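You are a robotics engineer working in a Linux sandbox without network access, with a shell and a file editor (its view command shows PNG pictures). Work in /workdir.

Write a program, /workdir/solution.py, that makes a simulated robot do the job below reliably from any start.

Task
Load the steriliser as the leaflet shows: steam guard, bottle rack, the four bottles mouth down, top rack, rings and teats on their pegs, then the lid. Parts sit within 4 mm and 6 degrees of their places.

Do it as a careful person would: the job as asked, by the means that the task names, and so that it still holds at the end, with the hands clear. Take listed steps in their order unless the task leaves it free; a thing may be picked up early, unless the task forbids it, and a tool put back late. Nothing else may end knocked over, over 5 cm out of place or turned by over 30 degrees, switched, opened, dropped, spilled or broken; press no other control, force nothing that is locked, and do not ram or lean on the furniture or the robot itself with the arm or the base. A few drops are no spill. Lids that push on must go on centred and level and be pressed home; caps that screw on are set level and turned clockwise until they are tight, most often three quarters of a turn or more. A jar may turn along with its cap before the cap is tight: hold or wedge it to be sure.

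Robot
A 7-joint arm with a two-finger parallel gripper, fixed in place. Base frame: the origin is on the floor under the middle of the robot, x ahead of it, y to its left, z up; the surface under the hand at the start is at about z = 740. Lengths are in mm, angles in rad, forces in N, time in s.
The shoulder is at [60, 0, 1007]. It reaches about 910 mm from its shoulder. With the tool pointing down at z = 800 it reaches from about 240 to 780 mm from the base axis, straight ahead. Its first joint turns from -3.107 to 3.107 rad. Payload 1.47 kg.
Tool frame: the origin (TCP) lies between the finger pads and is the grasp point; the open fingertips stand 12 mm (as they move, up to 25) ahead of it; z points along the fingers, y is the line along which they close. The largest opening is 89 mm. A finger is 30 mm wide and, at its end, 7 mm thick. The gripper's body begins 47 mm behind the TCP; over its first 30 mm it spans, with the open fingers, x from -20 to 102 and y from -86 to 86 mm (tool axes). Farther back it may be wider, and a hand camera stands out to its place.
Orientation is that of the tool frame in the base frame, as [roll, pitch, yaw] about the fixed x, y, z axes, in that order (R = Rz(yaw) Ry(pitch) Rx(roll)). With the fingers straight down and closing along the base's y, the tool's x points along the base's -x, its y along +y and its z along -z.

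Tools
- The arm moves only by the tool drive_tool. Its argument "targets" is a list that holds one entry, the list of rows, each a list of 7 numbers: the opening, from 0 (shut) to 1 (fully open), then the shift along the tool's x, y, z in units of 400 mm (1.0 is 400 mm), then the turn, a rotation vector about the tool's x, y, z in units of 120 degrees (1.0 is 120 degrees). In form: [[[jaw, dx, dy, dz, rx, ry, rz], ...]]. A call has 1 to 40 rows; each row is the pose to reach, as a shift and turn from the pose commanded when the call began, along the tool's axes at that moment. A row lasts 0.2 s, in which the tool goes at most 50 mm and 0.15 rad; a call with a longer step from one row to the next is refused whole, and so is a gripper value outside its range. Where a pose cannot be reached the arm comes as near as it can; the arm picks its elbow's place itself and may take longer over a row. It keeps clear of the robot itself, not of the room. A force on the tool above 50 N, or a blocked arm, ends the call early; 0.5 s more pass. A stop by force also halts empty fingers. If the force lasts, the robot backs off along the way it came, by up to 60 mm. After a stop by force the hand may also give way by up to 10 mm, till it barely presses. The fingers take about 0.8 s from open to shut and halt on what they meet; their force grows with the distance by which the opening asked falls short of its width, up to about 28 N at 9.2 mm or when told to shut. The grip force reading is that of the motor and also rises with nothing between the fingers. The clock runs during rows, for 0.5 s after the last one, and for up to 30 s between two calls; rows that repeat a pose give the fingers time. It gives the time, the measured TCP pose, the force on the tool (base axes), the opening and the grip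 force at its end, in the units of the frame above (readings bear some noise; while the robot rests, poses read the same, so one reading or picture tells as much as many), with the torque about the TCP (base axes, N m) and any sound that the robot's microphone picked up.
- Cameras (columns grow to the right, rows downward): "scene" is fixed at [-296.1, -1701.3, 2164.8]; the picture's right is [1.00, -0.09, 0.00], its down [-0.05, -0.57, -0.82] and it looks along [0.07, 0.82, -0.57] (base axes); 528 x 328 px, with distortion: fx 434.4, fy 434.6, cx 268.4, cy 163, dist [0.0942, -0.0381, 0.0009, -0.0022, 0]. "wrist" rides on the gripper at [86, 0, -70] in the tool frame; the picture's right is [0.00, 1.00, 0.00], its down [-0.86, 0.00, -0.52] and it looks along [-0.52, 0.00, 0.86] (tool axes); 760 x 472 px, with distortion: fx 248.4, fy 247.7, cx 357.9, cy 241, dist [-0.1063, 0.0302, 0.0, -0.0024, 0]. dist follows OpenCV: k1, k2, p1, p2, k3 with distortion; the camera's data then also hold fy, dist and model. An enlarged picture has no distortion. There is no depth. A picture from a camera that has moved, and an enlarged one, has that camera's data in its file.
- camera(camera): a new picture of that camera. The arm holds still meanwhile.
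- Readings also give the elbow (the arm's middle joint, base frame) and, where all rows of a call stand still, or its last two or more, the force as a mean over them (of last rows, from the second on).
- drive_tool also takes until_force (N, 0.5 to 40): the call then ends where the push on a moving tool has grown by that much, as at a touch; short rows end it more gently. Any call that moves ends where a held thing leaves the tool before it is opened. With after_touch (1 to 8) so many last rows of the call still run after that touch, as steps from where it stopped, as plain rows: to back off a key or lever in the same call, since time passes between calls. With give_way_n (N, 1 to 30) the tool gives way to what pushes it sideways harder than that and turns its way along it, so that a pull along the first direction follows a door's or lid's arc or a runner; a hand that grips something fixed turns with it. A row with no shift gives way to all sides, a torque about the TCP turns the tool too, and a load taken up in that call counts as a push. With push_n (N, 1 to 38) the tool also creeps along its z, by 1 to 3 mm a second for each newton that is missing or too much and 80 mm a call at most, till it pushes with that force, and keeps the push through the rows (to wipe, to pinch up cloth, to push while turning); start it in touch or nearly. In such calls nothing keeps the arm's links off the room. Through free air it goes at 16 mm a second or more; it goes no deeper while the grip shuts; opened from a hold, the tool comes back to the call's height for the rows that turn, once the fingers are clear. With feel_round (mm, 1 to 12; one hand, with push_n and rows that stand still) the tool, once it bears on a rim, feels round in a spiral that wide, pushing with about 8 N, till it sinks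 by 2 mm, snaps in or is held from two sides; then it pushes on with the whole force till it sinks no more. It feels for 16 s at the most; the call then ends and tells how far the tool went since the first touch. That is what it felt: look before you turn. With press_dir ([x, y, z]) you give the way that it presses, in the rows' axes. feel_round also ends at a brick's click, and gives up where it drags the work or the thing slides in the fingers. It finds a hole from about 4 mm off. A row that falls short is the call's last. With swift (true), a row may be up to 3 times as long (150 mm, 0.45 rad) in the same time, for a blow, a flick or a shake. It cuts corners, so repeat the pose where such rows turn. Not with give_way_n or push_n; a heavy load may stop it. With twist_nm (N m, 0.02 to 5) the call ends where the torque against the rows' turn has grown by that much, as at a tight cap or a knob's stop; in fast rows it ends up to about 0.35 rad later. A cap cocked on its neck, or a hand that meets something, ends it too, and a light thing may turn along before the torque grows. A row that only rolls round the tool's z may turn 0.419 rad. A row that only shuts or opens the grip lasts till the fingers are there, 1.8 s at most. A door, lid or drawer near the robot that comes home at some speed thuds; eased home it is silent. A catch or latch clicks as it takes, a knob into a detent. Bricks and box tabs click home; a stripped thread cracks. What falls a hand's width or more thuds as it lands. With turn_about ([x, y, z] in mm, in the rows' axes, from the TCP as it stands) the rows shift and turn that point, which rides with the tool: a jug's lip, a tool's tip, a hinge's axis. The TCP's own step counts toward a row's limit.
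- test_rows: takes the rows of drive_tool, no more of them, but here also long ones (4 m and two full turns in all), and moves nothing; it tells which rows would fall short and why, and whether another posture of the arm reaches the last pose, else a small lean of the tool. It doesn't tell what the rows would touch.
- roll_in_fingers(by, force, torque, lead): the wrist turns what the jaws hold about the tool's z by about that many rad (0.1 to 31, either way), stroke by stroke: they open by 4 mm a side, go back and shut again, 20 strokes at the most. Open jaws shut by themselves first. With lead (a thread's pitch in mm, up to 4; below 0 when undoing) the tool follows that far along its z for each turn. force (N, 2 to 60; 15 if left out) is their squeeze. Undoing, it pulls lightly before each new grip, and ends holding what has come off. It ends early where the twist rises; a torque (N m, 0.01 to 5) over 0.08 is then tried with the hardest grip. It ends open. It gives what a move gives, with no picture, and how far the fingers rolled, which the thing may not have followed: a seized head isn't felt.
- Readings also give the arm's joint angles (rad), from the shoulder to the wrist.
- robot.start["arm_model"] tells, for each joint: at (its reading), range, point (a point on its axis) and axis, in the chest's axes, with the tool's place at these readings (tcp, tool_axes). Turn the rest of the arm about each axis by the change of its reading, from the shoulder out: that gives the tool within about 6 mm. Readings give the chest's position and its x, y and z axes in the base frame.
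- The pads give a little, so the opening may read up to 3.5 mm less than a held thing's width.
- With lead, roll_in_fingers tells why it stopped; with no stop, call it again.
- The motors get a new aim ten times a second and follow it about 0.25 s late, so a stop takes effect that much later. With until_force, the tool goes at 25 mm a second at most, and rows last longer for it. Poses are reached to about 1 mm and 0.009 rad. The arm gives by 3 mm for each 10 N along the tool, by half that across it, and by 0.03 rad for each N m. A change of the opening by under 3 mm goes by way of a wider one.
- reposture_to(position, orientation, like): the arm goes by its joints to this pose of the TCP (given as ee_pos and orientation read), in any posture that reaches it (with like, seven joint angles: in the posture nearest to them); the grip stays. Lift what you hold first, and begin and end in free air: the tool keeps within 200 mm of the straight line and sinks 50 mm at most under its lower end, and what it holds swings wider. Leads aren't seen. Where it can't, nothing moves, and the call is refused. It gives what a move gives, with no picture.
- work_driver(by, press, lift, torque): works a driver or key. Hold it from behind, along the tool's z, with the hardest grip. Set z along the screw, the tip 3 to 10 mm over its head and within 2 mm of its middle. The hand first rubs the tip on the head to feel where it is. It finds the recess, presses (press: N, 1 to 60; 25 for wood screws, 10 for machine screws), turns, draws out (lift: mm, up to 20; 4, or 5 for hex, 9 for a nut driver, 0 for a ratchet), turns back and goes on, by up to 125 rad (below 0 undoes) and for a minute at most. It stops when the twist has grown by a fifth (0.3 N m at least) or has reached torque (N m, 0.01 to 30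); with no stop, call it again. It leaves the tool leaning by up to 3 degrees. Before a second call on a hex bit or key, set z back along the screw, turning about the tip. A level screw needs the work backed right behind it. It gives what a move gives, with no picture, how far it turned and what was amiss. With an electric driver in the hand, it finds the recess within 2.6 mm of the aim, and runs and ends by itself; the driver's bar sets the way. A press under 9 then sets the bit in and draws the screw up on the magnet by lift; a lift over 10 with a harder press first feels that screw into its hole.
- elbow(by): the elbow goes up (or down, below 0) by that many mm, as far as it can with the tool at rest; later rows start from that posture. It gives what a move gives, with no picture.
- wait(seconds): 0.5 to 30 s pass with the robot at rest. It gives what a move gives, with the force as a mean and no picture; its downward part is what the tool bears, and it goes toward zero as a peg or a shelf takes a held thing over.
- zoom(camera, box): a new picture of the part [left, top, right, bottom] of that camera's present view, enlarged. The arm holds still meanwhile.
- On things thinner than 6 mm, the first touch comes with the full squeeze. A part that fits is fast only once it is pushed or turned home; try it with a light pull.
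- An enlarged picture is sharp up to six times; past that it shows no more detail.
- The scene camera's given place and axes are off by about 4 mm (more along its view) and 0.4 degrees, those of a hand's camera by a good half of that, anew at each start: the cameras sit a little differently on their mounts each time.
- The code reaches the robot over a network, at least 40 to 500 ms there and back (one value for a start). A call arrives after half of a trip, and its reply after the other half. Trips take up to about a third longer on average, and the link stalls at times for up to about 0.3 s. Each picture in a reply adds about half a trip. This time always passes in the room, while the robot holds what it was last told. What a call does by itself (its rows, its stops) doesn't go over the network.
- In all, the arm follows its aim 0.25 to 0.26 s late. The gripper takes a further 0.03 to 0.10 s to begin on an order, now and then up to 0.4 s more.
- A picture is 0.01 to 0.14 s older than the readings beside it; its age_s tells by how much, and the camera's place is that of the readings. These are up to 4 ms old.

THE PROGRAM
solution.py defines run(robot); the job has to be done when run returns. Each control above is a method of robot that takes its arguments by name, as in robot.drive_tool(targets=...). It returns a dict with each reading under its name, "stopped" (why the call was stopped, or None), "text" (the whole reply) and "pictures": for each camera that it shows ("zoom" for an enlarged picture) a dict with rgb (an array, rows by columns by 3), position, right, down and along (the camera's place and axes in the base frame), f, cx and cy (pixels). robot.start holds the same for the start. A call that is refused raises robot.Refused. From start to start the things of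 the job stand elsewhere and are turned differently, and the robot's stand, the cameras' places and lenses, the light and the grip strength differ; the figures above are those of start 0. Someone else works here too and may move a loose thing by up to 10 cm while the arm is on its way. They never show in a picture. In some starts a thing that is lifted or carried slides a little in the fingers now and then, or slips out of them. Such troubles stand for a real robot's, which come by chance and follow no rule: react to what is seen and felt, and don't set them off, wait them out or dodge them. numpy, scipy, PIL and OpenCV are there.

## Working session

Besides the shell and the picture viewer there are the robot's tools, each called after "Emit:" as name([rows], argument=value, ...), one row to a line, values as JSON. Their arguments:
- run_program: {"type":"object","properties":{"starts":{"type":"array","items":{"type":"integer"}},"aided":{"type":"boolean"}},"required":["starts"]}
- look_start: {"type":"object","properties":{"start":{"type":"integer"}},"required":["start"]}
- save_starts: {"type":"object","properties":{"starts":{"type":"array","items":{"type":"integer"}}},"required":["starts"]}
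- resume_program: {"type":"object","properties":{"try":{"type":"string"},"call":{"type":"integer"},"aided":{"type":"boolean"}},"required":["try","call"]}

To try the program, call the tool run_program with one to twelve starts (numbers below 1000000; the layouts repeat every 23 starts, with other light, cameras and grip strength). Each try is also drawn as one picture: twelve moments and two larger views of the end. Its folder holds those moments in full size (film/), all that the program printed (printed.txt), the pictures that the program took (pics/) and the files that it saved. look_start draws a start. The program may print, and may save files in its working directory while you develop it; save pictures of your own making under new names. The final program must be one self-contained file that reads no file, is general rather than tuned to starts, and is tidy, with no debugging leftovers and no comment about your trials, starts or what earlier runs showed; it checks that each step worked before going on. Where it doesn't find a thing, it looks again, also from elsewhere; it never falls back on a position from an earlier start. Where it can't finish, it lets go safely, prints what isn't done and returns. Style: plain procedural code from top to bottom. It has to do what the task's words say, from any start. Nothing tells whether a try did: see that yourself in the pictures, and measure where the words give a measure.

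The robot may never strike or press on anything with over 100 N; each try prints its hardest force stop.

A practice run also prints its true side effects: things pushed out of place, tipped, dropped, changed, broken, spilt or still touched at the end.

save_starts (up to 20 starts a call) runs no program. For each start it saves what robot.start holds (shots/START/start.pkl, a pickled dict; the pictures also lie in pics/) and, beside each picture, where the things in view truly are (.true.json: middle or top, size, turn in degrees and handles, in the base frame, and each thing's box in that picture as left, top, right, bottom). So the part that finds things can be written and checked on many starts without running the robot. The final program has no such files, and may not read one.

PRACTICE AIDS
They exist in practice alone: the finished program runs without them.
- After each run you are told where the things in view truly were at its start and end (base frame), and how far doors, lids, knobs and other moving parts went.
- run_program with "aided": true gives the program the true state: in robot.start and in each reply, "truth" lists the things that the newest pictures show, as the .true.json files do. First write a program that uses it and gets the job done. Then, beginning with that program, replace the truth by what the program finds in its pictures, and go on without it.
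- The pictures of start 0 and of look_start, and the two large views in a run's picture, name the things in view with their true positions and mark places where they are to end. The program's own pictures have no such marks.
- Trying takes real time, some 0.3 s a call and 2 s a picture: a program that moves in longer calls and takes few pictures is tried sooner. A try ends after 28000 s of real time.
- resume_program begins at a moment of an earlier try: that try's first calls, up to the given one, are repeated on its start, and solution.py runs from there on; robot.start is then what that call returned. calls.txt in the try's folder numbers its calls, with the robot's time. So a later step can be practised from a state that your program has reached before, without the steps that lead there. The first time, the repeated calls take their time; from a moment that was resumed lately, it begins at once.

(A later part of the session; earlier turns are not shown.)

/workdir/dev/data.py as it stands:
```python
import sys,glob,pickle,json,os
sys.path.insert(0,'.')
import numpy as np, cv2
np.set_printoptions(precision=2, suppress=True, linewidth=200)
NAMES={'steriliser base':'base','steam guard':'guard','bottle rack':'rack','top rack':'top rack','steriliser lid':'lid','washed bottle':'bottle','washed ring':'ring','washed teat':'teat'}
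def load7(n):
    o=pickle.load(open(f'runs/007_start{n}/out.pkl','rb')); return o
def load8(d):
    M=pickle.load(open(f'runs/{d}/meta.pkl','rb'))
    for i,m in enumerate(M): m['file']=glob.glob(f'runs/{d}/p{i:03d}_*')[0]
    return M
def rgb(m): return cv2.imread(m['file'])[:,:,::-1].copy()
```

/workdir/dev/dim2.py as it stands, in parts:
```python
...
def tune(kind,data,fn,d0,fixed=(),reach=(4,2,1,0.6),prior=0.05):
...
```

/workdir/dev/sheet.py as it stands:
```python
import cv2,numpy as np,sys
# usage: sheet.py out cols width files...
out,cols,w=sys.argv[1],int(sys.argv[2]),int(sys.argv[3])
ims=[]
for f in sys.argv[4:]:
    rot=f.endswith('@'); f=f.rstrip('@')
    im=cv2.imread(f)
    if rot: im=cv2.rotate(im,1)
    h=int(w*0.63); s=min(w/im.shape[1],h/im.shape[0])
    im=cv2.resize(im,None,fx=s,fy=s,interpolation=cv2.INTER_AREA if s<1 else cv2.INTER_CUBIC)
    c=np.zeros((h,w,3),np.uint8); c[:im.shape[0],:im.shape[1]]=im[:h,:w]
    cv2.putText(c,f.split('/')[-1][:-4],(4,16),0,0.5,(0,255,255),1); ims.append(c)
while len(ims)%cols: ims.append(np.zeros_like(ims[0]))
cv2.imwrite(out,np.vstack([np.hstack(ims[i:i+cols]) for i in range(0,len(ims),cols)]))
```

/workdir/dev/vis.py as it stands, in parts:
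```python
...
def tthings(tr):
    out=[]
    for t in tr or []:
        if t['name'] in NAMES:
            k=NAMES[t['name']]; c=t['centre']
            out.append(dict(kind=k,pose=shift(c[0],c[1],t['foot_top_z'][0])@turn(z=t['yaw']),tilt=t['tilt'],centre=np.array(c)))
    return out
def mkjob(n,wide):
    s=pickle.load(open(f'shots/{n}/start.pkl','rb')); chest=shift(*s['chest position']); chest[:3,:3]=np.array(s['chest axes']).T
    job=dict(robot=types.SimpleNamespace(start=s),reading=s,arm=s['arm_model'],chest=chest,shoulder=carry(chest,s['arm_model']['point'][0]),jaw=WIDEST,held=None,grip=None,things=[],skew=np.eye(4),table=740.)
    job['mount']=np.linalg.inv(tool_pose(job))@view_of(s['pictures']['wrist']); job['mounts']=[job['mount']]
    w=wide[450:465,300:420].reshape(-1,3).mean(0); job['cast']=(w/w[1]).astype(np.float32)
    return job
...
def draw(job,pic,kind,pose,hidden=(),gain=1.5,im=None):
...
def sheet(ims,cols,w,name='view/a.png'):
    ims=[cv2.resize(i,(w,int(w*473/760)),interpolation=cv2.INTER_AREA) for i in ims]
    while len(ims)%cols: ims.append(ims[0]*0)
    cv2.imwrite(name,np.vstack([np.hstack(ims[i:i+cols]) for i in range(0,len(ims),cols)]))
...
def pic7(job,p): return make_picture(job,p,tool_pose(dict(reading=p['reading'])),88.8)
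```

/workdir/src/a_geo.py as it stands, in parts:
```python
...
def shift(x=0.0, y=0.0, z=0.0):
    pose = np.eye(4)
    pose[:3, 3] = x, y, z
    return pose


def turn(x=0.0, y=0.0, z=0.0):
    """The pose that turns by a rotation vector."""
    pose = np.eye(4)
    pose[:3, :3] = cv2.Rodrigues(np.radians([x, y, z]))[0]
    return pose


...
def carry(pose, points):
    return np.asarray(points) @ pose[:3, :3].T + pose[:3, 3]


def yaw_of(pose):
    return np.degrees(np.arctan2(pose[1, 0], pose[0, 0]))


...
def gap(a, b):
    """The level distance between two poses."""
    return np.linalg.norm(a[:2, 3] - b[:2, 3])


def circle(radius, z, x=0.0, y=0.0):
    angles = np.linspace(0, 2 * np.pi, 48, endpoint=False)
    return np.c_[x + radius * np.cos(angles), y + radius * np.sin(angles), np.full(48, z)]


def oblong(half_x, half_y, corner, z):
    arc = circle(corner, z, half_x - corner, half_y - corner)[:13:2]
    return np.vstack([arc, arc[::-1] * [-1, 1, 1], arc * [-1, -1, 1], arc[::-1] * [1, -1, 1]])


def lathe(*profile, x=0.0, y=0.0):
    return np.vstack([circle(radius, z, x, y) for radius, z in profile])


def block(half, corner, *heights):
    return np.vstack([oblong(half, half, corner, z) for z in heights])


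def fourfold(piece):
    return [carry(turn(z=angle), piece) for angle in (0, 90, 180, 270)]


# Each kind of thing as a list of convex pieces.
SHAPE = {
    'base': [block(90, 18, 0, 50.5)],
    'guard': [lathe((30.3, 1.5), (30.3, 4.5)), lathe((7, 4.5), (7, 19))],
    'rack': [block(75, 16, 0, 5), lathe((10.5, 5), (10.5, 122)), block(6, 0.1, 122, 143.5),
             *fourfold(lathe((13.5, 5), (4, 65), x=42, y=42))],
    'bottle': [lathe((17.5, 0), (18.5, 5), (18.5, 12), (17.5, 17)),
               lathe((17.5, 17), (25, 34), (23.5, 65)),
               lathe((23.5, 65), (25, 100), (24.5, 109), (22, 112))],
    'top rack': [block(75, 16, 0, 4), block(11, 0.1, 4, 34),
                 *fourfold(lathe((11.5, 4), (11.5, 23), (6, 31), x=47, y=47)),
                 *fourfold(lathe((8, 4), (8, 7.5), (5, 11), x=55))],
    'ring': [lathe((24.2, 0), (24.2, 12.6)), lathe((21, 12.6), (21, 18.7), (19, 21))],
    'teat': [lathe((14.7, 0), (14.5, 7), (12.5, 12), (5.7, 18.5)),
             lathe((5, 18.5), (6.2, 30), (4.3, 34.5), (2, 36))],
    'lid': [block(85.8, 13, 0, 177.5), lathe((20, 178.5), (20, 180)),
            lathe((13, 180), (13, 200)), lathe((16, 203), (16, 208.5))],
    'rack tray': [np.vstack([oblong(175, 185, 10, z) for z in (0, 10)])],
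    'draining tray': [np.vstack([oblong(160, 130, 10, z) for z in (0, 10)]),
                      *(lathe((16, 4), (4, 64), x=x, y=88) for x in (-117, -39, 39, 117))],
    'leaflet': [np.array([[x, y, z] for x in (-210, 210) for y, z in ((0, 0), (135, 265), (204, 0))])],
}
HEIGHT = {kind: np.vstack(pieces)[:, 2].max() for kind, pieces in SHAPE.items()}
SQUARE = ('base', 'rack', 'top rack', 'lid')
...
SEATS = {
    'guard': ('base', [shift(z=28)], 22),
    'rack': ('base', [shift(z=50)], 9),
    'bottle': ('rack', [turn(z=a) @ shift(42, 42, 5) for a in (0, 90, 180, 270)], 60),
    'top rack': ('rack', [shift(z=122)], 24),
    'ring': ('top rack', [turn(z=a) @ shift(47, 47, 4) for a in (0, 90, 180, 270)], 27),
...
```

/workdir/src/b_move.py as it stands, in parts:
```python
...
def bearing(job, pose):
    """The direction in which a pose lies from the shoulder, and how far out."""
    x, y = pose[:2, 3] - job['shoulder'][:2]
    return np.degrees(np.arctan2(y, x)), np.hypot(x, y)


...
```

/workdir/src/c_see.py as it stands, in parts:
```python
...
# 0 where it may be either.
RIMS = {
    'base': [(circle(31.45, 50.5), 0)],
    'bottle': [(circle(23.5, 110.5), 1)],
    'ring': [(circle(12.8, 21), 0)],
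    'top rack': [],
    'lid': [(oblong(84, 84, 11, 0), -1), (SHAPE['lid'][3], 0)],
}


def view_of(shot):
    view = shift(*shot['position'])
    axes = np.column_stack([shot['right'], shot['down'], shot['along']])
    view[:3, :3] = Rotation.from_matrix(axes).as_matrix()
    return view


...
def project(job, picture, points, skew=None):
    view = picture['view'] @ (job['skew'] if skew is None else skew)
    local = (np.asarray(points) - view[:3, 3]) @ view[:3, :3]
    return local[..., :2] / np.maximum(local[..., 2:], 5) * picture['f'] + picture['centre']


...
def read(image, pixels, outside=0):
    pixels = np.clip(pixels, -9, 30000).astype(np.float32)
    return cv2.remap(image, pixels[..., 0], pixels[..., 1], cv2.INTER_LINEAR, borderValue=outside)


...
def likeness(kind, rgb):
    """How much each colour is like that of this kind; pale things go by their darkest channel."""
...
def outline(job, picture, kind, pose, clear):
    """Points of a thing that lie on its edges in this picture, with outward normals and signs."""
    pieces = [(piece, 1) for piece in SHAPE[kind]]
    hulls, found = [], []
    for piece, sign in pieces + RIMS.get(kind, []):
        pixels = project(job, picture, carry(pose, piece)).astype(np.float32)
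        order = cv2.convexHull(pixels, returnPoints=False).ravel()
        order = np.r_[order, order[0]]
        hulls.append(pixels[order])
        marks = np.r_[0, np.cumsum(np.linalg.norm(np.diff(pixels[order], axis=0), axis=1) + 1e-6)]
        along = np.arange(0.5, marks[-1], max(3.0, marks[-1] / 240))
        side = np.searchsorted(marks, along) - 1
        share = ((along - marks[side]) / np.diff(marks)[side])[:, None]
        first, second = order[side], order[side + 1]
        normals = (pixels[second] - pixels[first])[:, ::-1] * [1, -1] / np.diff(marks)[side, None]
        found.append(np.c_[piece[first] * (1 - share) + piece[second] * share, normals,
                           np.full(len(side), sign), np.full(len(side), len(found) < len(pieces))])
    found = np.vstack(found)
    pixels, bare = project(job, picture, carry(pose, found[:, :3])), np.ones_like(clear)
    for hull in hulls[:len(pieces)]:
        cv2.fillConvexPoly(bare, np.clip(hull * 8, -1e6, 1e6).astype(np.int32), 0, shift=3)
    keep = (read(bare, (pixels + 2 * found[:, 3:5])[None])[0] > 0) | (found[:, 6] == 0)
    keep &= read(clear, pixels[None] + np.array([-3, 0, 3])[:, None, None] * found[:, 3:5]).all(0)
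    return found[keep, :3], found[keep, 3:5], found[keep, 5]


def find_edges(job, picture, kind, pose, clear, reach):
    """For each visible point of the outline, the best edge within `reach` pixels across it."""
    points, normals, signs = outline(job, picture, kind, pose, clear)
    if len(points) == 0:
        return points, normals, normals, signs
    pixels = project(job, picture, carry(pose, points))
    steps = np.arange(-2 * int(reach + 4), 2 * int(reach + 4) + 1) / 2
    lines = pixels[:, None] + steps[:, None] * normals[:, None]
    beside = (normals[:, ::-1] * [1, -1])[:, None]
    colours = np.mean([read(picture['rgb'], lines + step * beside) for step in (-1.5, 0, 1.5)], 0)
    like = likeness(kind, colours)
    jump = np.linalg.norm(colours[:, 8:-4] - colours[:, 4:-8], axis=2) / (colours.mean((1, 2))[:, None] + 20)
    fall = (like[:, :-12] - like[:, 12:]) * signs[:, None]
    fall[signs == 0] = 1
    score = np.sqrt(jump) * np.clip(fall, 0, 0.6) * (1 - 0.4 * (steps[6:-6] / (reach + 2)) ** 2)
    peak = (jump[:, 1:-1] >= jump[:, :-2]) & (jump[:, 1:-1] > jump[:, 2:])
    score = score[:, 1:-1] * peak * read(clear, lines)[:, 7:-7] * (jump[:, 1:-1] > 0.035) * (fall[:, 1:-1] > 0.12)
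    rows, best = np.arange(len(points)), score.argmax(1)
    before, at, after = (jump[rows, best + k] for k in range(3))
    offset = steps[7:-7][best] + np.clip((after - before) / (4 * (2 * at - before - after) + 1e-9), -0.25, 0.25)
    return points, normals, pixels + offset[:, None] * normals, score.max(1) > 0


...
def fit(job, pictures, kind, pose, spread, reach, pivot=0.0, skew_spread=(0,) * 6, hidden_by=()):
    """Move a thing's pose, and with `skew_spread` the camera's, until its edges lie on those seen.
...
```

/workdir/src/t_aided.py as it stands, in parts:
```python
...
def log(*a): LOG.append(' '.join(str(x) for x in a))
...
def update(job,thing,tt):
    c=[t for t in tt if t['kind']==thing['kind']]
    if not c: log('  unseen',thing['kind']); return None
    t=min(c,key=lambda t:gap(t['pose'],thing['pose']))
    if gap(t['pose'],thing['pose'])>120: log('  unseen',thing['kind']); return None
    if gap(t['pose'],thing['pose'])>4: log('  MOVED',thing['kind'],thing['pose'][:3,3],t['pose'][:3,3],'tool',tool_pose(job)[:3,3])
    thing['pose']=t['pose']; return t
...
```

View /workdir/view/d_lid.png

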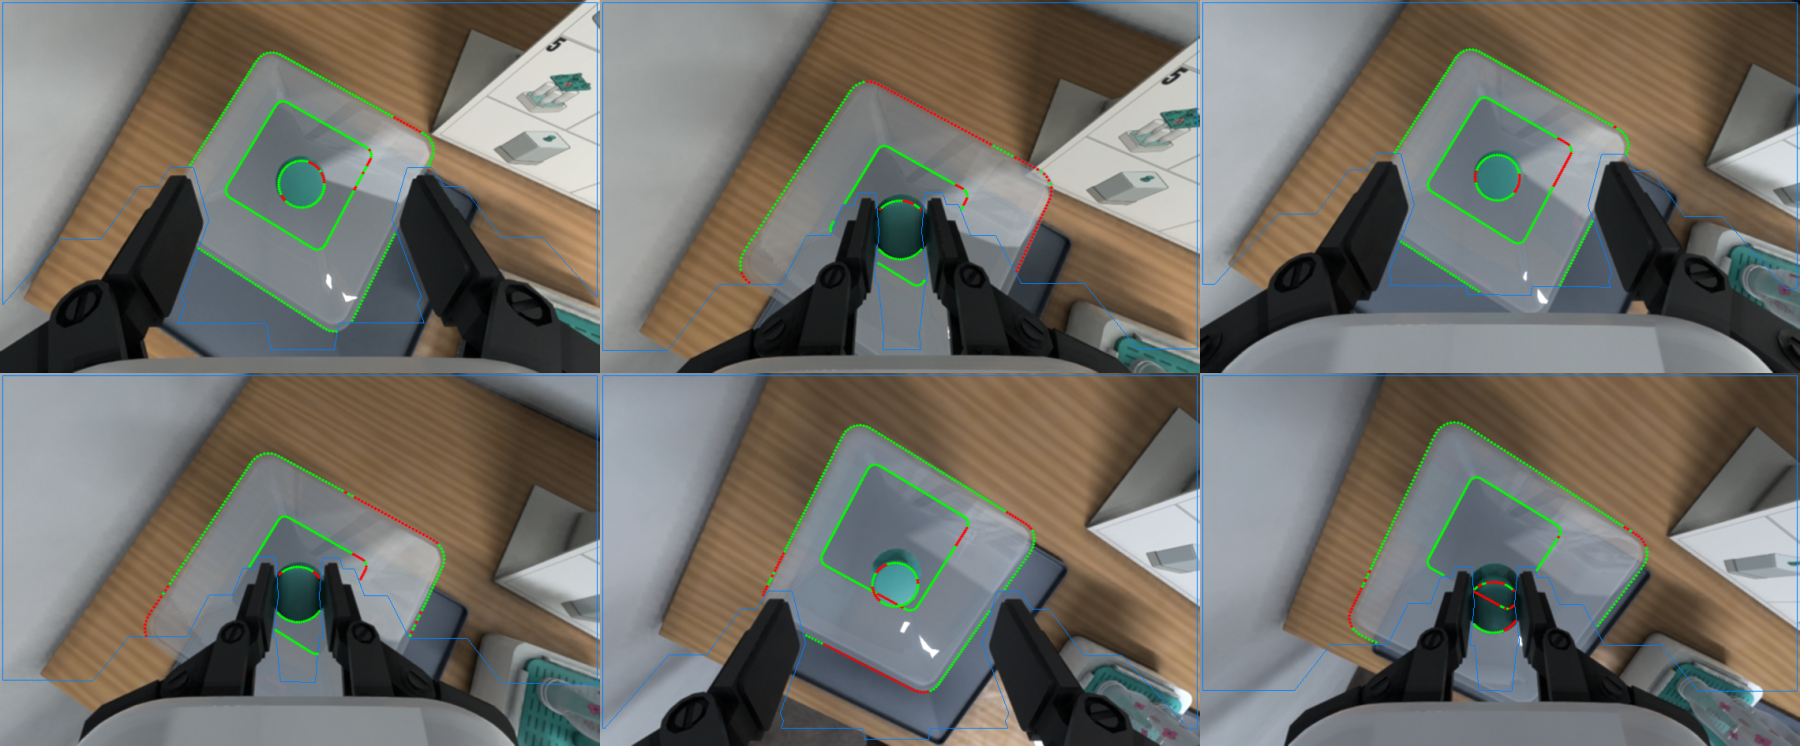

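```bash
cd /workdir; python3 - <<'EOF'
s=open('src/a_geo.py').read()
a=s.index("SHAPE = {"); b=s.index("HEIGHT = ")
s=s[:a]+'''SHAPE = {
    'base': [block(90, 18, 0, 50.5)],
    'guard': [lathe((29.9, 0.9), (30.3, 4.3)), lathe((7, 4.3), (7, 19))],
    'rack': [block(74.9, 16, 0, 4.4), lathe((10.4, 5), (10.4, 122)), block(6, 0.1, 122, 143.5),
             *fourfold(lathe((13.5, 5), (4.6, 64), x=42, y=42))],
    'bottle': [lathe((17.5, 0), (19, 5), (19, 12), (17.5, 17)),
               lathe((17.5, 17), (25.5, 34), (24, 65)),
               lathe((24, 65), (25.3, 100), (24.7, 109.5), (23, 112))],
    'top rack': [block(74.9, 16, 0, 3.8), block(11, 0.1, 4, 34),
                 *fourfold(lathe((11.5, 4), (11.5, 23), (6, 31), x=47, y=47)),
                 *fourfold(lathe((8, 4), (8, 7.5), (5, 11), x=55))],
    'ring': [lathe((24.3, 0.4), (24, 12.6)), lathe((20.8, 12.6), (20.8, 18.7), (18.6, 21))],
    'teat': [lathe((14.9, 0), (14.5, 7), (12.4, 12), (5.7, 18.5)),
             lathe((5, 18.5), (6.3, 30.4), (4.4, 34.7), (2, 36))],
    'lid': [np.vstack([block(85.8, 15, 0, 171), block(83.4, 15, 177)]),
            lathe((20, 177), (20, 180), (13, 200)), lathe((15.9, 204.7), (14, 208.5))],
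    'rack tray': [np.vstack([oblong(175, 185, 10, z) for z in (0, 10)])],
    'draining tray': [np.vstack([oblong(160, 130, 10, z) for z in (0, 10)]),
                      *(lathe((16, 4), (4, 64), x=x, y=88) for x in (-117, -39, 39, 117))],
    'leaflet': [np.array([[x, y, z] for x in (-210, 210) for y, z in ((0, 0), (135, 265), (204, 0))])],
}
'''+s[b:]
open('src/a_geo.py','w').write(s)
s=open('src/c_see.py').read()
a=s.index("RIMS = {"); b=s.index("def view_of")
s=s[:a]+'''RIMS = {
    'base': [(circle(31.45, 50.5), 0)],
    'bottle': [(circle(23.8, 111), 1)],
    'ring': [(circle(12.8, 21), 0)],
    'top rack': [(block(6.55, 0.1, 34.2), 0)],
    'lid': [(block(82.8, 12.5, 0), -1), (SHAPE['lid'][2], 0)],
    'draining tray': [(peg, 0) for peg in SHAPE['draining tray'][1:]],
}


'''+s[b:]
open('src/c_see.py','w').write(s)
EOF
cat > src/d_find.py <<'EOF'
# ---------------------------------------------------------------- finding things

# The plainest level outline of each kind, how far to either side of it the colours are compared,
# and the turn after which it looks the same.
CONTOURS = {
    'leaflet': (np.array([[-218, 20, 6], [-210, 0, 6], [210, 0, 6], [218, 20, 6]]), 10, 360),
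    'rack tray': (oblong(175, 185, 10, 6), 10, 180),
    'draining tray': (oblong(160, 130, 10, 6), 10, 180),
    'base': (block(90, 18, 50), 6, 90),
    'lid': (block(85.8, 15, 173), 7, 90),
    'rack': (block(75, 16, 6), 6, 90),
    'top rack': (block(75, 16, 6), 6, 90),
    'bottle': (circle(24.5, 112), 5, 0),
    'guard': (circle(30, 6), 6, 0),
    'ring': (circle(23, 14), 6, 0),
    'teat': (circle(13, 10), 6, 0),
}


def sweep(job, pictures, kind, middle, half, count):
    """The `count` upright poses within `half` of `middle` at which a kind's contour shows best."""
    contour, band, period = CONTOURS[kind]
    cell = band / 2
    rim = int((np.hypot(contour[:, 0], contour[:, 1]).max() + band) / cell) + 1
    span = cell * np.arange(-int(half / cell) - rim, int(half / cell) + rim + 1)
    plane = np.dstack([*np.meshgrid(middle[0] + span, middle[1] + span),
                       np.full((len(span),) * 2, job['table'] + contour[0, 2])])
    total, views = 0.0, 0.0
    for picture in pictures:
        pixels = project(job, picture, plane)
        clear = read(picture['clear'], pixels).astype(np.float32)
        total, views = total + clear * likeness(kind, read(picture['rgb'], pixels)), views + clear
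    like = np.where(views > 0, total / np.maximum(views, 1), np.nan).astype(np.float32)
    loop = contour[:, :2] if kind == 'leaflet' else np.vstack([contour, contour[:1]])[:, :2]
    marks = np.r_[0, np.cumsum(np.linalg.norm(np.diff(loop, axis=0), axis=1))]
    along = np.linspace(0.015, 0.985, 24) * marks[-1]
    points, ahead = (np.column_stack([np.interp(along + step, marks, loop[:, k]) for k in (0, 1)])
                     for step in (0, 1))
    normals = (ahead - points)[:, ::-1] * [1, -1]
    size, yaws, scores = len(span) - 2 * rim, np.arange(0, period + 1e-3, 4.5), []
    for yaw in yaws:
        sides = [rim + np.round((points + way * band * normals) @ turn(z=yaw)[:2, :2].T / cell).astype(int)
                 for way in (-1, 1)]
        inner, outer = (np.array([like[j:j + size, i:i + size] for i, j in side]) for side in sides)
        falls = np.nan_to_num(np.clip(inner - outer, -0.3, 0.6))
        scores.append(falls.mean(0) - 0.4 * falls.std(0))
    best = cv2.GaussianBlur(np.max(scores, 0), (0, 0), 0.7)
    rows, columns = np.nonzero((best == cv2.dilate(best, np.ones((13, 13)))) & (best > 0.02))
    return [(best[j, i], shift(*plane[j + rim, i + rim, :2], job['table'])
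             @ turn(z=yaws[np.argmax([score[j, i] for score in scores])]))
            for _, j, i in sorted(zip(-best[rows, columns], rows, columns))[:count]]


EOF
cat > dev/t5.py <<'EOF'
from vis import *
import time
kinds=sys.argv[1].split(',')
for n in range(12):
    o=load7(n); job=mkjob(n,o['ov1']['rgb']); P=[pic7(job,o['ov%d'%k]) for k in range(5)]; C=[pic7(job,p) for k,p in o.items() if k.startswith('base')]
    T=[]
    for p in o.values():
        for t in tthings(p['truth']):
            if not any(u['kind']==t['kind'] and gap(u['pose'],t['pose'])<10 for u in T): T.append(t)
    B=[t for t in T if t['kind']=='base'][0]['pose']; job['skew']=fit(job,C,'base',B,(5,5,1,0,0,3),10,skew_spread=(4,4,5,.5,.5,.5))[2]
    for kind in kinds:
        t0=time.time(); many=kind in('bottle','ring','teat'); out=[]
        for sc,pose in sweep(job,P,kind,(400,150),650,7 if many else 3):
            sq=CONTOURS[kind][2]>0; pose=shift(z=2*(kind in SEATS))@pose; p,q,_=fit(job,P,kind,pose,(8,8,0,0,0,4*sq),8)
            d=[gap(t['pose'],p) for t in T if t['kind']==kind]
            out.append('%.2f/%.2f%s'%(sc,q,'(%.0f)'%min(d) if d and min(d)<15 else '' if d else str(p[:2,3].round())+'%.0f'%yaw_of(p)))
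        print(n,kind,*out,'%.1fs'%(time.time()-t0))
EOF
export OMP_NUM_THREADS=1; (python3 dev/t5.py teat,bottle,lid > /tmp/a.txt 2>&1 & python3 dev/t5.py "base,rack,top rack,guard,ring" > /tmp/b.txt 2>&1; wait); sort -s -k2,2 /tmp/a.txt; sort -s -k2,2 /tmp/b.txt | awk 'NR%2'
```

```text
                                                                        ~~~^^^^^^^^^^^^^^^^^^^^^^^^^^^^^^^^^^^^
  File "/workdir/dev/t5.py", line 14, in <module>
  File "core", line 611, in fit
Traceback (most recent call last):
TypeError: ufunc 'bitwise_and' not supported for the input types, and the inputs could not be safely coerced to any supported types according to the casting rule ''safe''
                                                                        ~~~^^^^^^^^^^^^^^^^^^^^^^^^^^^^^^^^^^^^
  File "core", line 611, in fit
    sq=CONTOURS[kind][2]>0; pose=shift(z=2*(kind in SEATS))@pose; p,q,_=fit(job,P,kind,pose,(8,8,0,0,0,4*sq),8)
```

```bash
cd /workdir; sed -i 's/return points, normals, normals, signs$/return points, normals, normals, np.zeros(0, bool)/' src/c_see.py; python3 - <<'EOF'
s=open('/workdir/src/c_see.py').read()
s=s.replace('''    found = np.vstack(found)
''','''    found = np.vstack(found)
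    if len(found) == 0:
        return found[:, :3], found[:, 3:5], found[:, 5]
''')
open('/workdir/src/c_see.py','w').write(s)
EOF
export OMP_NUM_THREADS=1; (python3 dev/t5.py teat,bottle,lid > /tmp/a.txt 2>&1 & python3 dev/t5.py "base,rack,top rack,guard,ring" > /tmp/b.txt 2>&1; wait); sort -s -k2,2 /tmp/a.txt; sort -s -k2,2 /tmp/b.txt | awk 'NR%2'
```

```text
0 bottle 0.60/0.95(1) 0.60/0.76(3) 0.60/0.84(2) 0.43/0.22 0.40/0.25 0.38/0.38 0.38/0.38 1.7s
1 bottle 0.60/0.79(1) 0.60/0.94(2) 0.60/0.77(1) 0.60/0.74(2) 0.40/0.25 0.37/0.44 0.36/0.21 1.6s
2 bottle 0.60/0.91(1) 0.60/0.96(1) 0.60/0.94(1) 0.50/0.31 0.46/0.37 0.46/0.24 0.43/0.28 1.7s
3 bottle 0.60/0.79(1) 0.60/0.86(1) 0.60/0.88(0) 0.54/0.55(2) 0.35/0.30 0.35/0.49 0.31/0.17 1.9s
4 bottle 0.60/0.82(3) 0.60/0.84(3) 0.59/0.75(2) 0.42/0.42 0.41/0.19 0.39/0.35 0.39/0.26 1.4s
5 bottle 0.60/0.95(3) 0.60/0.93(1) 0.59/0.70(1) 0.40/0.40 0.40/0.23 0.39/0.37 0.38/0.25 1.4s
6 bottle 0.60/0.91(2) 0.60/0.89(1) 0.59/0.85(1) 0.39/0.23 0.39/0.45 0.38/0.25 0.36/0.32 1.5s
7 bottle 0.60/0.82(2) 0.60/0.92(1) 0.60/0.96(1) 0.43/0.51 0.35/0.27 0.33/0.23 0.33/0.13 1.5s
8 bottle 0.60/0.74(2) 0.60/0.86(3) 0.60/0.86(2) 0.60/0.76(2) 0.41/0.31 0.38/0.31 0.38/0.22 1.1s
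9 bottle 0.60/0.95(1) 0.60/0.91(1) 0.60/0.95(1) 0.60/0.91(2) 0.45/0.25 0.44/0.24 0.38/0.27 1.2s
10 bottle 0.60/0.90(1) 0.60/0.93(1) 0.60/0.73(1) 0.60/0.92(1) 0.44/0.19 0.42/0.22 0.40/0.35 1.8s
11 bottle 0.60/0.80(1) 0.60/0.90(1) 0.59/0.81(1) 0.46/0.26 0.38/0.41 0.36/0.33 0.36/0.51 1.7s
0 lid 0.30/0.16 0.30/0.64(3) 0.27/0.15 2.1s
1 lid 0.30/0.23 0.30/0.74(3) 0.27/0.20 2.2s
2 lid 0.48/0.67(2) 0.30/0.18 0.27/0.16 2.4s
3 lid 0.42/0.67(4) 0.33/0.23 0.33/0.29 2.1s
4 lid 0.30/0.20 0.28/0.21 0.27/0.65(4) 2.1s
5 lid 0.34/0.71(3) 0.27/0.15 0.27/0.21 2.1s
6 lid 0.27/0.21 0.26/0.29 0.25/0.22 2.1s
7 lid 0.59/0.78(3) 0.32/0.25 0.32/0.24 1.9s
8 lid 0.35/0.35(2) 0.28/0.18 0.28/0.17 2.1s
9 lid 0.58/0.72(2) 0.47/0.23 0.36/0.27 1.9s
10 lid 0.27/0.27 0.26/0.20 0.26/0.19 1.7s
11 lid 0.60/0.77(2) 0.34/0.21 0.29/0.24 1.8s
0 teat 0.60/0.75 0.56/0.80(3) 0.53/0.97(4) 0.44/0.69(4) 0.21/0.00 0.18/0.00 0.15/0.00 0.8s
1 teat 0.59/0.79(1) 0.59/0.79 0.51/0.79(2) 0.47/0.77(3) 0.20/0.00 0.18/0.00 0.15/0.00 0.7s
2 teat 0.59/0.75 0.53/0.69(3) 0.51/0.78(3) 0.51/0.94(3) 0.17/0.00 0.15/0.00 0.14/0.33 0.8s
3 teat 0.44/0.52(2) 0.27/0.47 0.23/0.50 0.21/0.36 0.21/0.65(3) 0.20/0.00 0.19/0.66(2) 1.1s
4 teat 0.59/0.81 0.58/0.67(1) 0.58/0.82(1) 0.48/0.78(4) 0.24/0.00 0.15/0.09 0.12/0.37 0.7s
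5 teat 0.59/0.66(2) 0.58/0.74(1) 0.56/0.82 0.48/0.68(1) 0.16/0.24 0.15/0.22 0.14/0.34 0.8s
6 teat 0.59/0.81(0) 0.59/0.85(1) 0.58/0.90(3) 0.54/0.64(2) 0.32/0.00 0.22/0.00 0.22/0.00 0.8s
7 teat 0.59/0.83(1) 0.58/0.80(0) 0.55/0.80(2) 0.46/0.61(3) 0.30/0.00 0.20/0.00 0.19/0.00 0.7s
8 teat 0.58/0.72(3) 0.56/0.68(2) 0.53/0.70(4) 0.53/0.77(5) 0.26/0.00 0.19/0.00 0.17/0.00 0.6s
9 teat 0.59/0.79(0) 0.52/0.86(3) 0.47/0.89 0.45/0.84(2) 0.19/0.00 0.18/0.30 0.14/0.26 0.6s
10 teat 0.59/0.75(1) 0.53/0.72(0) 0.30/0.00 0.25/0.14 0.20/0.71(3) 0.15/0.26 0.15/0.34 0.9s
11 teat 0.56/0.85 0.55/0.75(3) 0.52/0.86(4) 0.52/0.91(4) 0.21/0.18 0.20/0.25 0.18/0.28 1.0s
0 base 0.57/0.92(1) 0.18/0.26 0.17/0.39 2.3s
2 base 0.58/0.89(0) 0.19/0.34 0.19/0.24 2.7s
4 base 0.58/0.91(2) 0.19/0.18 0.17/0.16 2.4s
6 base 0.59/0.94(1) 0.22/0.18 0.17/0.15 2.4s
8 base 0.57/0.79(1) 0.22/0.17 0.19/0.17 2.2s
10 base 0.58/0.96(1) 0.22/0.21 0.18/0.17 2.0s
0 guard 0.59/0.86(3) 0.12/0.30 0.11/0.27 0.6s
2 guard 0.59/0.91(1) 0.24/0.49 0.13/0.38 0.6s
4 guard 0.59/0.89(3) 0.26/0.38 0.14/0.38 0.7s
6 guard 0.59/0.90(2) 0.29/0.49 0.26/0.46 0.5s
8 guard 0.59/0.78(3) 0.28/0.42 0.26/0.25 0.4s
10 guard 0.49/0.81(1) 0.24/0.44 0.22/0.47 0.4s
0 rack 0.48/0.60 0.46/0.82(2) 0.13/0.32 2.7s
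2 rack 0.49/0.68 0.46/0.81(0) 0.12/0.28 2.4s
4 rack 0.48/0.66 0.47/0.86(2) 0.13/0.35 2.1s
6 rack 0.49/0.60 0.48/0.83(1) 0.14/0.26 2.3s
8 rack 0.53/0.59 0.53/0.69(2) 0.12/0.25 2.3s
10 rack 0.48/0.71 0.47/0.90(1) 0.14/0.31 2.0s
0 ring 0.54/0.85(4) 0.51/0.81(2) 0.48/0.82(1) 0.46/0.78(2) 0.11/0.14 0.08/0.15 0.03/0.12 1.2s
2 ring 0.55/0.77(3) 0.49/0.87(1) 0.45/0.83(3) 0.43/0.77(3) 0.10/0.21 0.04/0.12 0.03/0.15 1.2s
4 ring 0.53/0.83(2) 0.51/0.80(2) 0.42/0.85(1) 0.41/0.82(3) 0.09/0.13 0.08/0.16 0.08/0.21 0.8s
6 ring 0.53/0.87(2) 0.50/0.88(1) 0.39/0.84(1) 0.38/0.83(2) 0.15/0.33 0.08/0.18 0.08/0.17 0.8s
8 ring 0.54/0.81(3) 0.52/0.90(0) 0.49/0.77(1) 0.46/0.71(2) 0.08/0.10 0.06/0.07 0.06/0.16 0.8s
10 ring 0.55/0.83(1) 0.51/0.90(0) 0.48/0.87(1) 0.43/0.87(1) 0.07/0.09 0.04/0.14 0.03/0.00 0.7s
0 top rack 0.48/0.85(3) 0.46/0.78 0.13/0.38 2.8s
2 top rack 0.49/0.90(2) 0.46/0.80 0.12/0.37 2.5s
4 top rack 0.48/0.91(3) 0.47/0.82 0.13/0.44 2.5s
6 top rack 0.49/0.92(3) 0.48/0.82 0.14/0.36 2.5s
8 top rack 0.53/0.77(3) 0.53/0.68 0.12/0.34 2.1s
10 top rack 0.48/0.97(2) 0.47/0.88 0.14/0.40 2.1s
```

```bash
cd /workdir; cat > dev/t6.py <<'EOF'
from vis import *
for n in range(12):
    o=load7(n); job=mkjob(n,o['ov1']['rgb']); P=[pic7(job,o['ov%d'%k]) for k in range(5)]
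    T=[]
    for p in o.values():
        for t in tthings(p['truth']):
            if not any(u['kind']==t['kind'] and gap(u['pose'],t['pose'])<10 for u in T): T.append(t)
    F=sweep(job,P,'bottle',(400,150),650,4)
    for t in T:
        if t['kind']=='bottle' and min(gap(t['pose'],p) for _,p in F)>10:
            print(n,t['pose'][:3,3],np.round(bearing(job,t['pose'])),[(round(float(s),2),round(gap(p,t['pose']))) for s,p in sweep(job,P,'bottle',t['pose'][:2,3],30,2)],[int(read(p['clear'],project(job,p,carry(t['pose'],[[[0,0,112]]])))[0,0]) for p in P])
    ch=lambda c:(np.log([c[0]/c[1],c[2]/c[1]])*100).round()
    C=[pic7(job,p) for k,p in o.items() if k.startswith('base')]; B=[t for t in T if t['kind']=='base'][0]['pose']
    if n in(0,3,8,10): print(n,'body',[ch(p['rgb'][450:465,300:420].mean((0,1))).tolist() for p in P],'base',[ch(np.median(read(p['rgb'],project(job,p,carry(B,circle(55,50)))[None])[0],0)).tolist() for p in P[1:3]+C[:2]])
EOF
python3 dev/t6.py;  python3 dev/sheet.py view/a.png 2 760 runs/007_start3/ov{1,2}.png runs/007_start10/ov{1,2}.png
```

```text
0 body [[3.0, -3.0], [-0.0, 0.0], [-2.0, -1.0], [-2.0, -1.0], [-3.0, 0.0]] base [[-1.0, -2.0], [-2.0, -2.0], [-2.0, -1.0], [-1.0, -2.0]]
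2 [677. -22. 740.] [ -2. 618.] [(0.49, 15)] [1, 1, 1, 1, 0]
3 body [[-2.0, 1.0], [-0.0, -0.0], [-5.0, -2.0], [-7.0, 0.0], [-9.0, 3.0]] base [[-8.0, 2.0], [-7.0, 2.0], [-7.0, 2.0], [-8.0, 2.0]]
4 [556. 478. 740.] [ 44. 689.] [(0.26, 23), (0.08, 39)] [0, 1, 1, 1, 1]
5 [688.  88. 740.] [  8. 634.] [(0.31, 8), (0.07, 35)] [1, 1, 1, 1, 0]
6 [563. 494. 740.] [ 44. 705.] [(0.25, 16), (0.16, 36)] [0, 1, 1, 1, 1]
7 [618. 370. 740.] [ 34. 670.] [(0.21, 8), (0.05, 30)] [1, 1, 1, 1, 1]
8 body [[-1.0, 1.0], [-0.0, -0.0], [-0.0, -1.0], [-1.0, -2.0], [-1.0, -2.0]] base [[-0.0, -3.0], [-1.0, -2.0], [-0.0, -2.0], [-0.0, -2.0]]
10 body [[-1.0, 0.0], [0.0, 0.0], [-9.0, 0.0], [-11.0, 9.0], [-9.0, 5.0]] base [[-7.0, 0.0], [-7.0, 0.0], [-7.0, 1.0], [-7.0, 1.0]]
11 [ 290. -327.  740.] [-55. 400.] [(0.08, 6), (0.05, 32)] [0, 0, 0, 0, 0]
```

View /workdir/view/a.png

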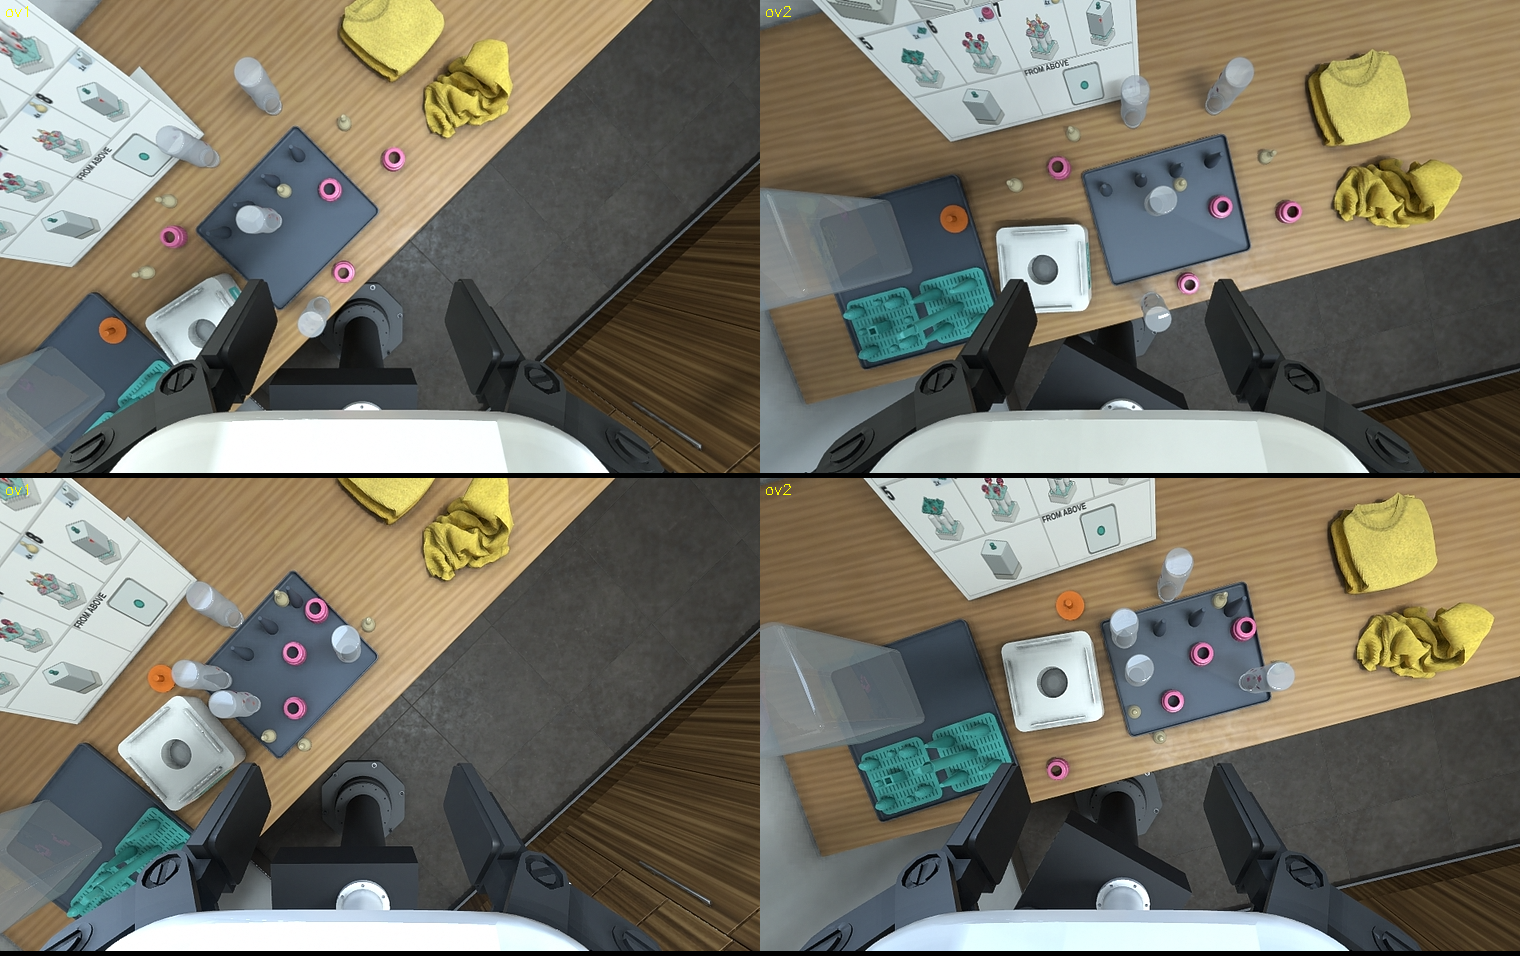

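```bash
cd /workdir; cat > dev/moves.py <<'EOF'
from vis import *
for d in sys.argv[1:]:
    M=load8(d); last=[]
    for i,m in enumerate(M):
        for t in tthings(m['truth']):
            if np.linalg.norm(t['centre']-m['tool'][:3,3])<125 and m['grip'] is not None and t['kind'] in m['tag']: continue
            c=[u for u in last if u['kind']==t['kind'] and np.linalg.norm(u['centre']-t['centre'])<(50 if t['kind'] in('ring','teat','bottle') else 105)]
            if c:
                u=min(c,key=lambda u:np.linalg.norm(u['centre']-t['centre']))
                if np.linalg.norm(u['centre']-t['centre'])>2.5 and not (t['kind'] in m['tag'] and 'after' in m['tag']): print(d[-7:],t['kind'],u['centre'],'->',t['centre'],'between',u['i'],M[u['i']]['tag'],M[u['i']]['tool'][:3,3].round(),i,m['tag'],m['tool'][:3,3].round())
                u.update(t,i=i)
            else: last.append(dict(t,i=i))
EOF
python3 dev/moves.py 008_start0 008_start1 008_start2 008_start4 | cut -c1-190 | head -24
```

```text
_start0 ring [476. 164. 926.] -> [476. 164. 931.] between 87 wide ring [560. 266. 998.] 88 seated ring [560. 266. 940.]
_start0 ring [570. 170. 926.] -> [569. 171. 932.] between 95 wide ring [466. 256. 999.] 96 seated ring [468. 258. 938.]
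_start0 ring [570. 170. 926.] -> [570. 170. 929.] between 103 wide teat [ 462.  211. 1000.] 104 seated teat [463. 209. 963.]
_start0 ring [562. 265. 926.] -> [561. 265. 929.] between 103 wide teat [ 462.  211. 1000.] 104 seated teat [463. 209. 963.]
_start0 ring [570. 170. 929.] -> [570. 170. 926.] between 104 seated teat [463. 209. 963.] 105 after teat [ 464.  209. 1043.]
_start0 ring [561. 265. 929.] -> [562. 265. 926.] between 104 seated teat [463. 209. 963.] 105 after teat [ 464.  209. 1043.]
_start0 ring [562. 265. 926.] -> [562. 265. 929.] between 111 wide teat [523. 158. 999.] 112 seated teat [522. 158. 962.]
_start0 ring [467. 257. 926.] -> [468. 257. 929.] between 111 wide teat [523. 158. 999.] 112 seated teat [522. 158. 962.]
_start0 ring [468. 257. 929.] -> [468. 258. 926.] between 112 seated teat [522. 158. 962.] 113 after teat [ 521.  158. 1043.]
_start1 teat [ 575. -121.  762.] -> [ 568. -103.  762.] between 53 lifted bottle [ 600. -349.  873.] 54 above bottle [627. 111. 992.]
_start1 ring [482. -89. 754.] -> [475. -73. 754.] between 53 lifted bottle [ 600. -349.  873.] 54 above bottle [627. 111. 992.]
_start1 ring [623. 107. 926.] -> [624. 107. 930.] between 88 wide ring [ 699.  218. 1000.] 89 seated ring [698. 216. 942.]
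_start1 ring [715. 123. 926.] -> [715. 124. 930.] between 96 wide ring [605. 202. 999.] 97 seated ring [606. 198. 940.]
_start1 ring [716. 123. 926.] -> [715. 123. 929.] between 105 wide teat [ 605.  150. 1000.] 106 seated teat [607. 151. 962.]
_start1 ring [699. 215. 926.] -> [698. 215. 929.] between 105 wide teat [ 605.  150. 1000.] 106 seated teat [607. 151. 962.]
_start1 ring [715. 123. 929.] -> [716. 123. 926.] between 106 seated teat [607. 151. 962.] 107 after teat [ 605.  150. 1041.]
_start1 ring [698. 215. 929.] -> [699. 215. 926.] between 106 seated teat [607. 151. 962.] 107 after teat [ 605.  150. 1041.]
_start1 ring [699. 215. 926.] -> [699. 215. 929.] between 113 wide teat [ 668.  106. 1001.] 114 seated teat [669. 107. 962.]
_start1 ring [624. 107. 926.] -> [624. 107. 929.] between 121 wide teat [ 717.  170. 1002.] 122 seated teat [714. 168. 964.]
_start1 ring [606. 199. 926.] -> [606. 200. 929.] between 121 wide teat [ 717.  170. 1002.] 122 seated teat [714. 168. 964.]
_start1 ring [624. 107. 929.] -> [623. 107. 926.] between 122 seated teat [714. 168. 964.] 123 after teat [ 713.  170. 1044.]
_start1 ring [606. 200. 929.] -> [606. 200. 926.] between 122 seated teat [714. 168. 964.] 123 after teat [ 713.  170. 1044.]
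_start2 base [544. 112. 769.] -> [544. 115. 769.] between 45 lifted bottle [ 581. -208.  878.] 46 above bottle [498. 153. 993.]
_start2 guard [543. 113. 777.] -> [543. 116. 777.] between 45 lifted bottle [ 581. -208.  878.] 46 above bottle [498. 153. 993.]
```

```bash
cd /workdir; python3 - <<'EOF'
s=open('src/d_find.py').read()
s=s.replace("def sweep(job, pictures, kind, middle, half, count):","def sweep(job, pictures, kind, middle, half, count):").replace("job['table'] + contour[0, 2])])","middle[2] + contour[0, 2])])").replace(":2], job['table'])",":2], middle[2])")
s=s.replace('''        clear = read(picture['clear'], pixels).astype(np.float32)
        total, views = total + clear * likeness(kind, read(picture['rgb'], pixels)), views + clear
    like = np.where(views > 0, total / np.maximum(views, 1), np.nan).astype(np.float32)''','''        weight = read(picture['clear'], pixels) * steepness(picture, plane) ** 6
        total, views = total + weight * likeness(kind, read(picture['rgb'], pixels)), views + weight
    like = np.where(views > 0, total / (views + 1e-9), np.nan).astype(np.float32)''')
s=s.replace('''def sweep(''','''def steepness(picture, points):
    rays = picture['view'][:3, 3] - points
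    return rays[..., 2] / np.linalg.norm(rays, axis=-1)


def sweep(''')
open('src/d_find.py','w').write(s)
EOF
cat > dev/t7.py <<'EOF'
from dim2 import *
D={k:[] for k in ('leaflet','rack tray','draining tray')}
for n in range(12):
    o=load7(n); job=mkjob(n,o['ov3']['rgb']); P=[pic7(job,o['ov%d'%k]) for k in range(5)]; C=[pic7(job,p) for k,p in o.items() if k.startswith('base')]
    B=[t for t in tthings(o['base0']['truth']) if t['kind']=='base'][0]['pose']; job['skew']=fit(job,C,'base',B,(5,5,1,0,0,3),10,skew_spread=(4,4,5,.5,.5,.5))[2]
    out=[]
    for kind in D:
        F=sweep(job,P,kind,(400,150,740),650,2); R=[fit(job,P,kind,F[0][1]@turn(z=a),(8,8,0,0,0,3),10) for a in ((0,180) if kind[0]=='d' else (0,))]
        p=max(R,key=lambda r:r[1])[0]; out.append('%s %.2f/%.2f q%s %s %.0f'%(kind[:4],F[0][0],F[-1][0],[round(float(r[1]),2) for r in R],p[:2,3].round(),yaw_of(p)))
        D[kind]+=[[job,pic,p] for pic in P[1:4]]
    print(n,*out)
fn=lambda d:([np.vstack([oblong(d['x'],d['y'],d['c'],z) for z in (0,d['z'])])]+(pg:=[lathe((d['r'],4),(d['r2'],64),x=x*d['p'],y=d['py']) for x in (-1.5,-.5,.5,1.5)]),[(g,0) for g in pg])
o1=tune('draining tray',D['draining tray'][::2],fn,dict(x=160,y=130,c=10,z=10,r=16,r2=4,p=78,py=88),reach=(6,4,2))
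fn=lambda d:([np.vstack([oblong(d['x'],d['y'],d['c'],z) for z in (0,d['z'])])],[])
o2=tune('rack tray',D['rack tray'][::2],fn,dict(x=175,y=185,c=10,z=10),reach=(6,4,2))
fn=lambda d:([np.array([[x,y,z] for x in (-d['x'],d['x']) for y,z in ((0,0),(d['y'],d['z']))])],[])
o3=tune('leaflet',D['leaflet'][::2],fn,dict(x=210,y=135,z=265),fixed=('z',),reach=(15,8,4,2))
sheet([draw(j,p,k,x,gain=110/p['rgb'].mean()) for k,o in (('draining tray',o1),('leaflet',o3)) for j,p,x,*_ in o[1:8:3]],3,600)
EOF
python3 dev/t7.py
```

```text
0 leaf 0.55/0.54 q[0.76] [746. 230.] -90 rack 0.46/0.12 q[0.8] [512. 534.] 85 drai 0.59/0.19 q[0.74, 0.73] [502. -68.] 90
1 leaf 0.59/0.55 q[0.82] [811.  71.] -91 rack 0.48/0.13 q[0.85] [565. 477.] 90 drai 0.59/0.20 q[0.71, 0.66] [ 550. -119.] 90
2 leaf 0.59/0.54 q[0.81] [759.  64.] -90 rack 0.46/0.15 q[0.78] [517. 423.] 90 drai 0.54/0.20 q[0.61, 0.6] [ 501. -169.] 90
3 leaf 0.51/0.51 q[0.72] [587. 495.] -47 rack 0.37/0.15 q[0.79] [133. 596.] 135 drai 0.59/0.22 q[0.65, 0.69] [545. 165.] -45
4 leaf 0.54/0.50 q[0.77] [623. 520.] -47 rack 0.41/0.13 q[0.82] [190. 612.] 135 drai 0.58/0.18 q[0.63, 0.69] [614. 165.] -45
5 leaf 0.55/0.54 q[0.75] [760. 157.] -97 rack 0.48/0.15 q[0.82] [515. 527.] 90 drai 0.59/0.19 q[0.74, 0.72] [501. -68.] 90
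6 leaf 0.58/0.51 q[0.77] [585. 543.] -45 rack 0.43/0.13 q[0.83] [134. 667.] 135 drai 0.53/0.19 q[0.65, 0.69] [544. 235.] -45
7 leaf 0.57/0.51 q[0.81] [626. 452.] -49 rack 0.41/0.12 q[0.75] [169. 561.] 135 drai 0.59/0.18 q[0.59, 0.63] [580. 128.] -45
8 leaf 0.60/0.55 q[0.74] [806.  46.] -90 rack 0.46/0.13 q[0.79] [570. 445.] 89 drai 0.59/0.22 q[0.56, 0.61] [ 551. -170.] -90
9 leaf 0.59/0.55 q[0.8] [747.  44.] -96 rack 0.52/0.17 q[0.77] [505. 381.] 90 drai 0.59/0.19 q[0.68, 0.67] [ 502. -219.] 90
10 leaf 0.53/0.51 q[0.85] [650. 495.] -43 rack 0.42/0.12 q[0.81] [202. 605.] 138 drai 0.49/0.17 q[0.62, 0.63] [614. 164.] -45
11 leaf 0.59/0.55 q[0.79] [717. -14.] -87 rack 0.43/0.13 q[0.7] [468. 402.] 92 drai 0.59/0.18 q[0.77, 0.7] [ 454. -218.] 90
draining tray 18 {'x': 161.29, 'y': 130.42, 'c': 14.6, 'z': 9.03, 'r': 14.11, 'r2': 3.25, 'p': 79.04, 'py': 80.42} med 0.81 q 0.82
rack tray 18 {'x': 174.58, 'y': 184.62, 'c': 13.38, 'z': 10.27} med 0.47 q 0.82
leaflet 18 {'x': 211.66, 'y': 145.74, 'z': 265.0} med 0.48 q 0.98
```

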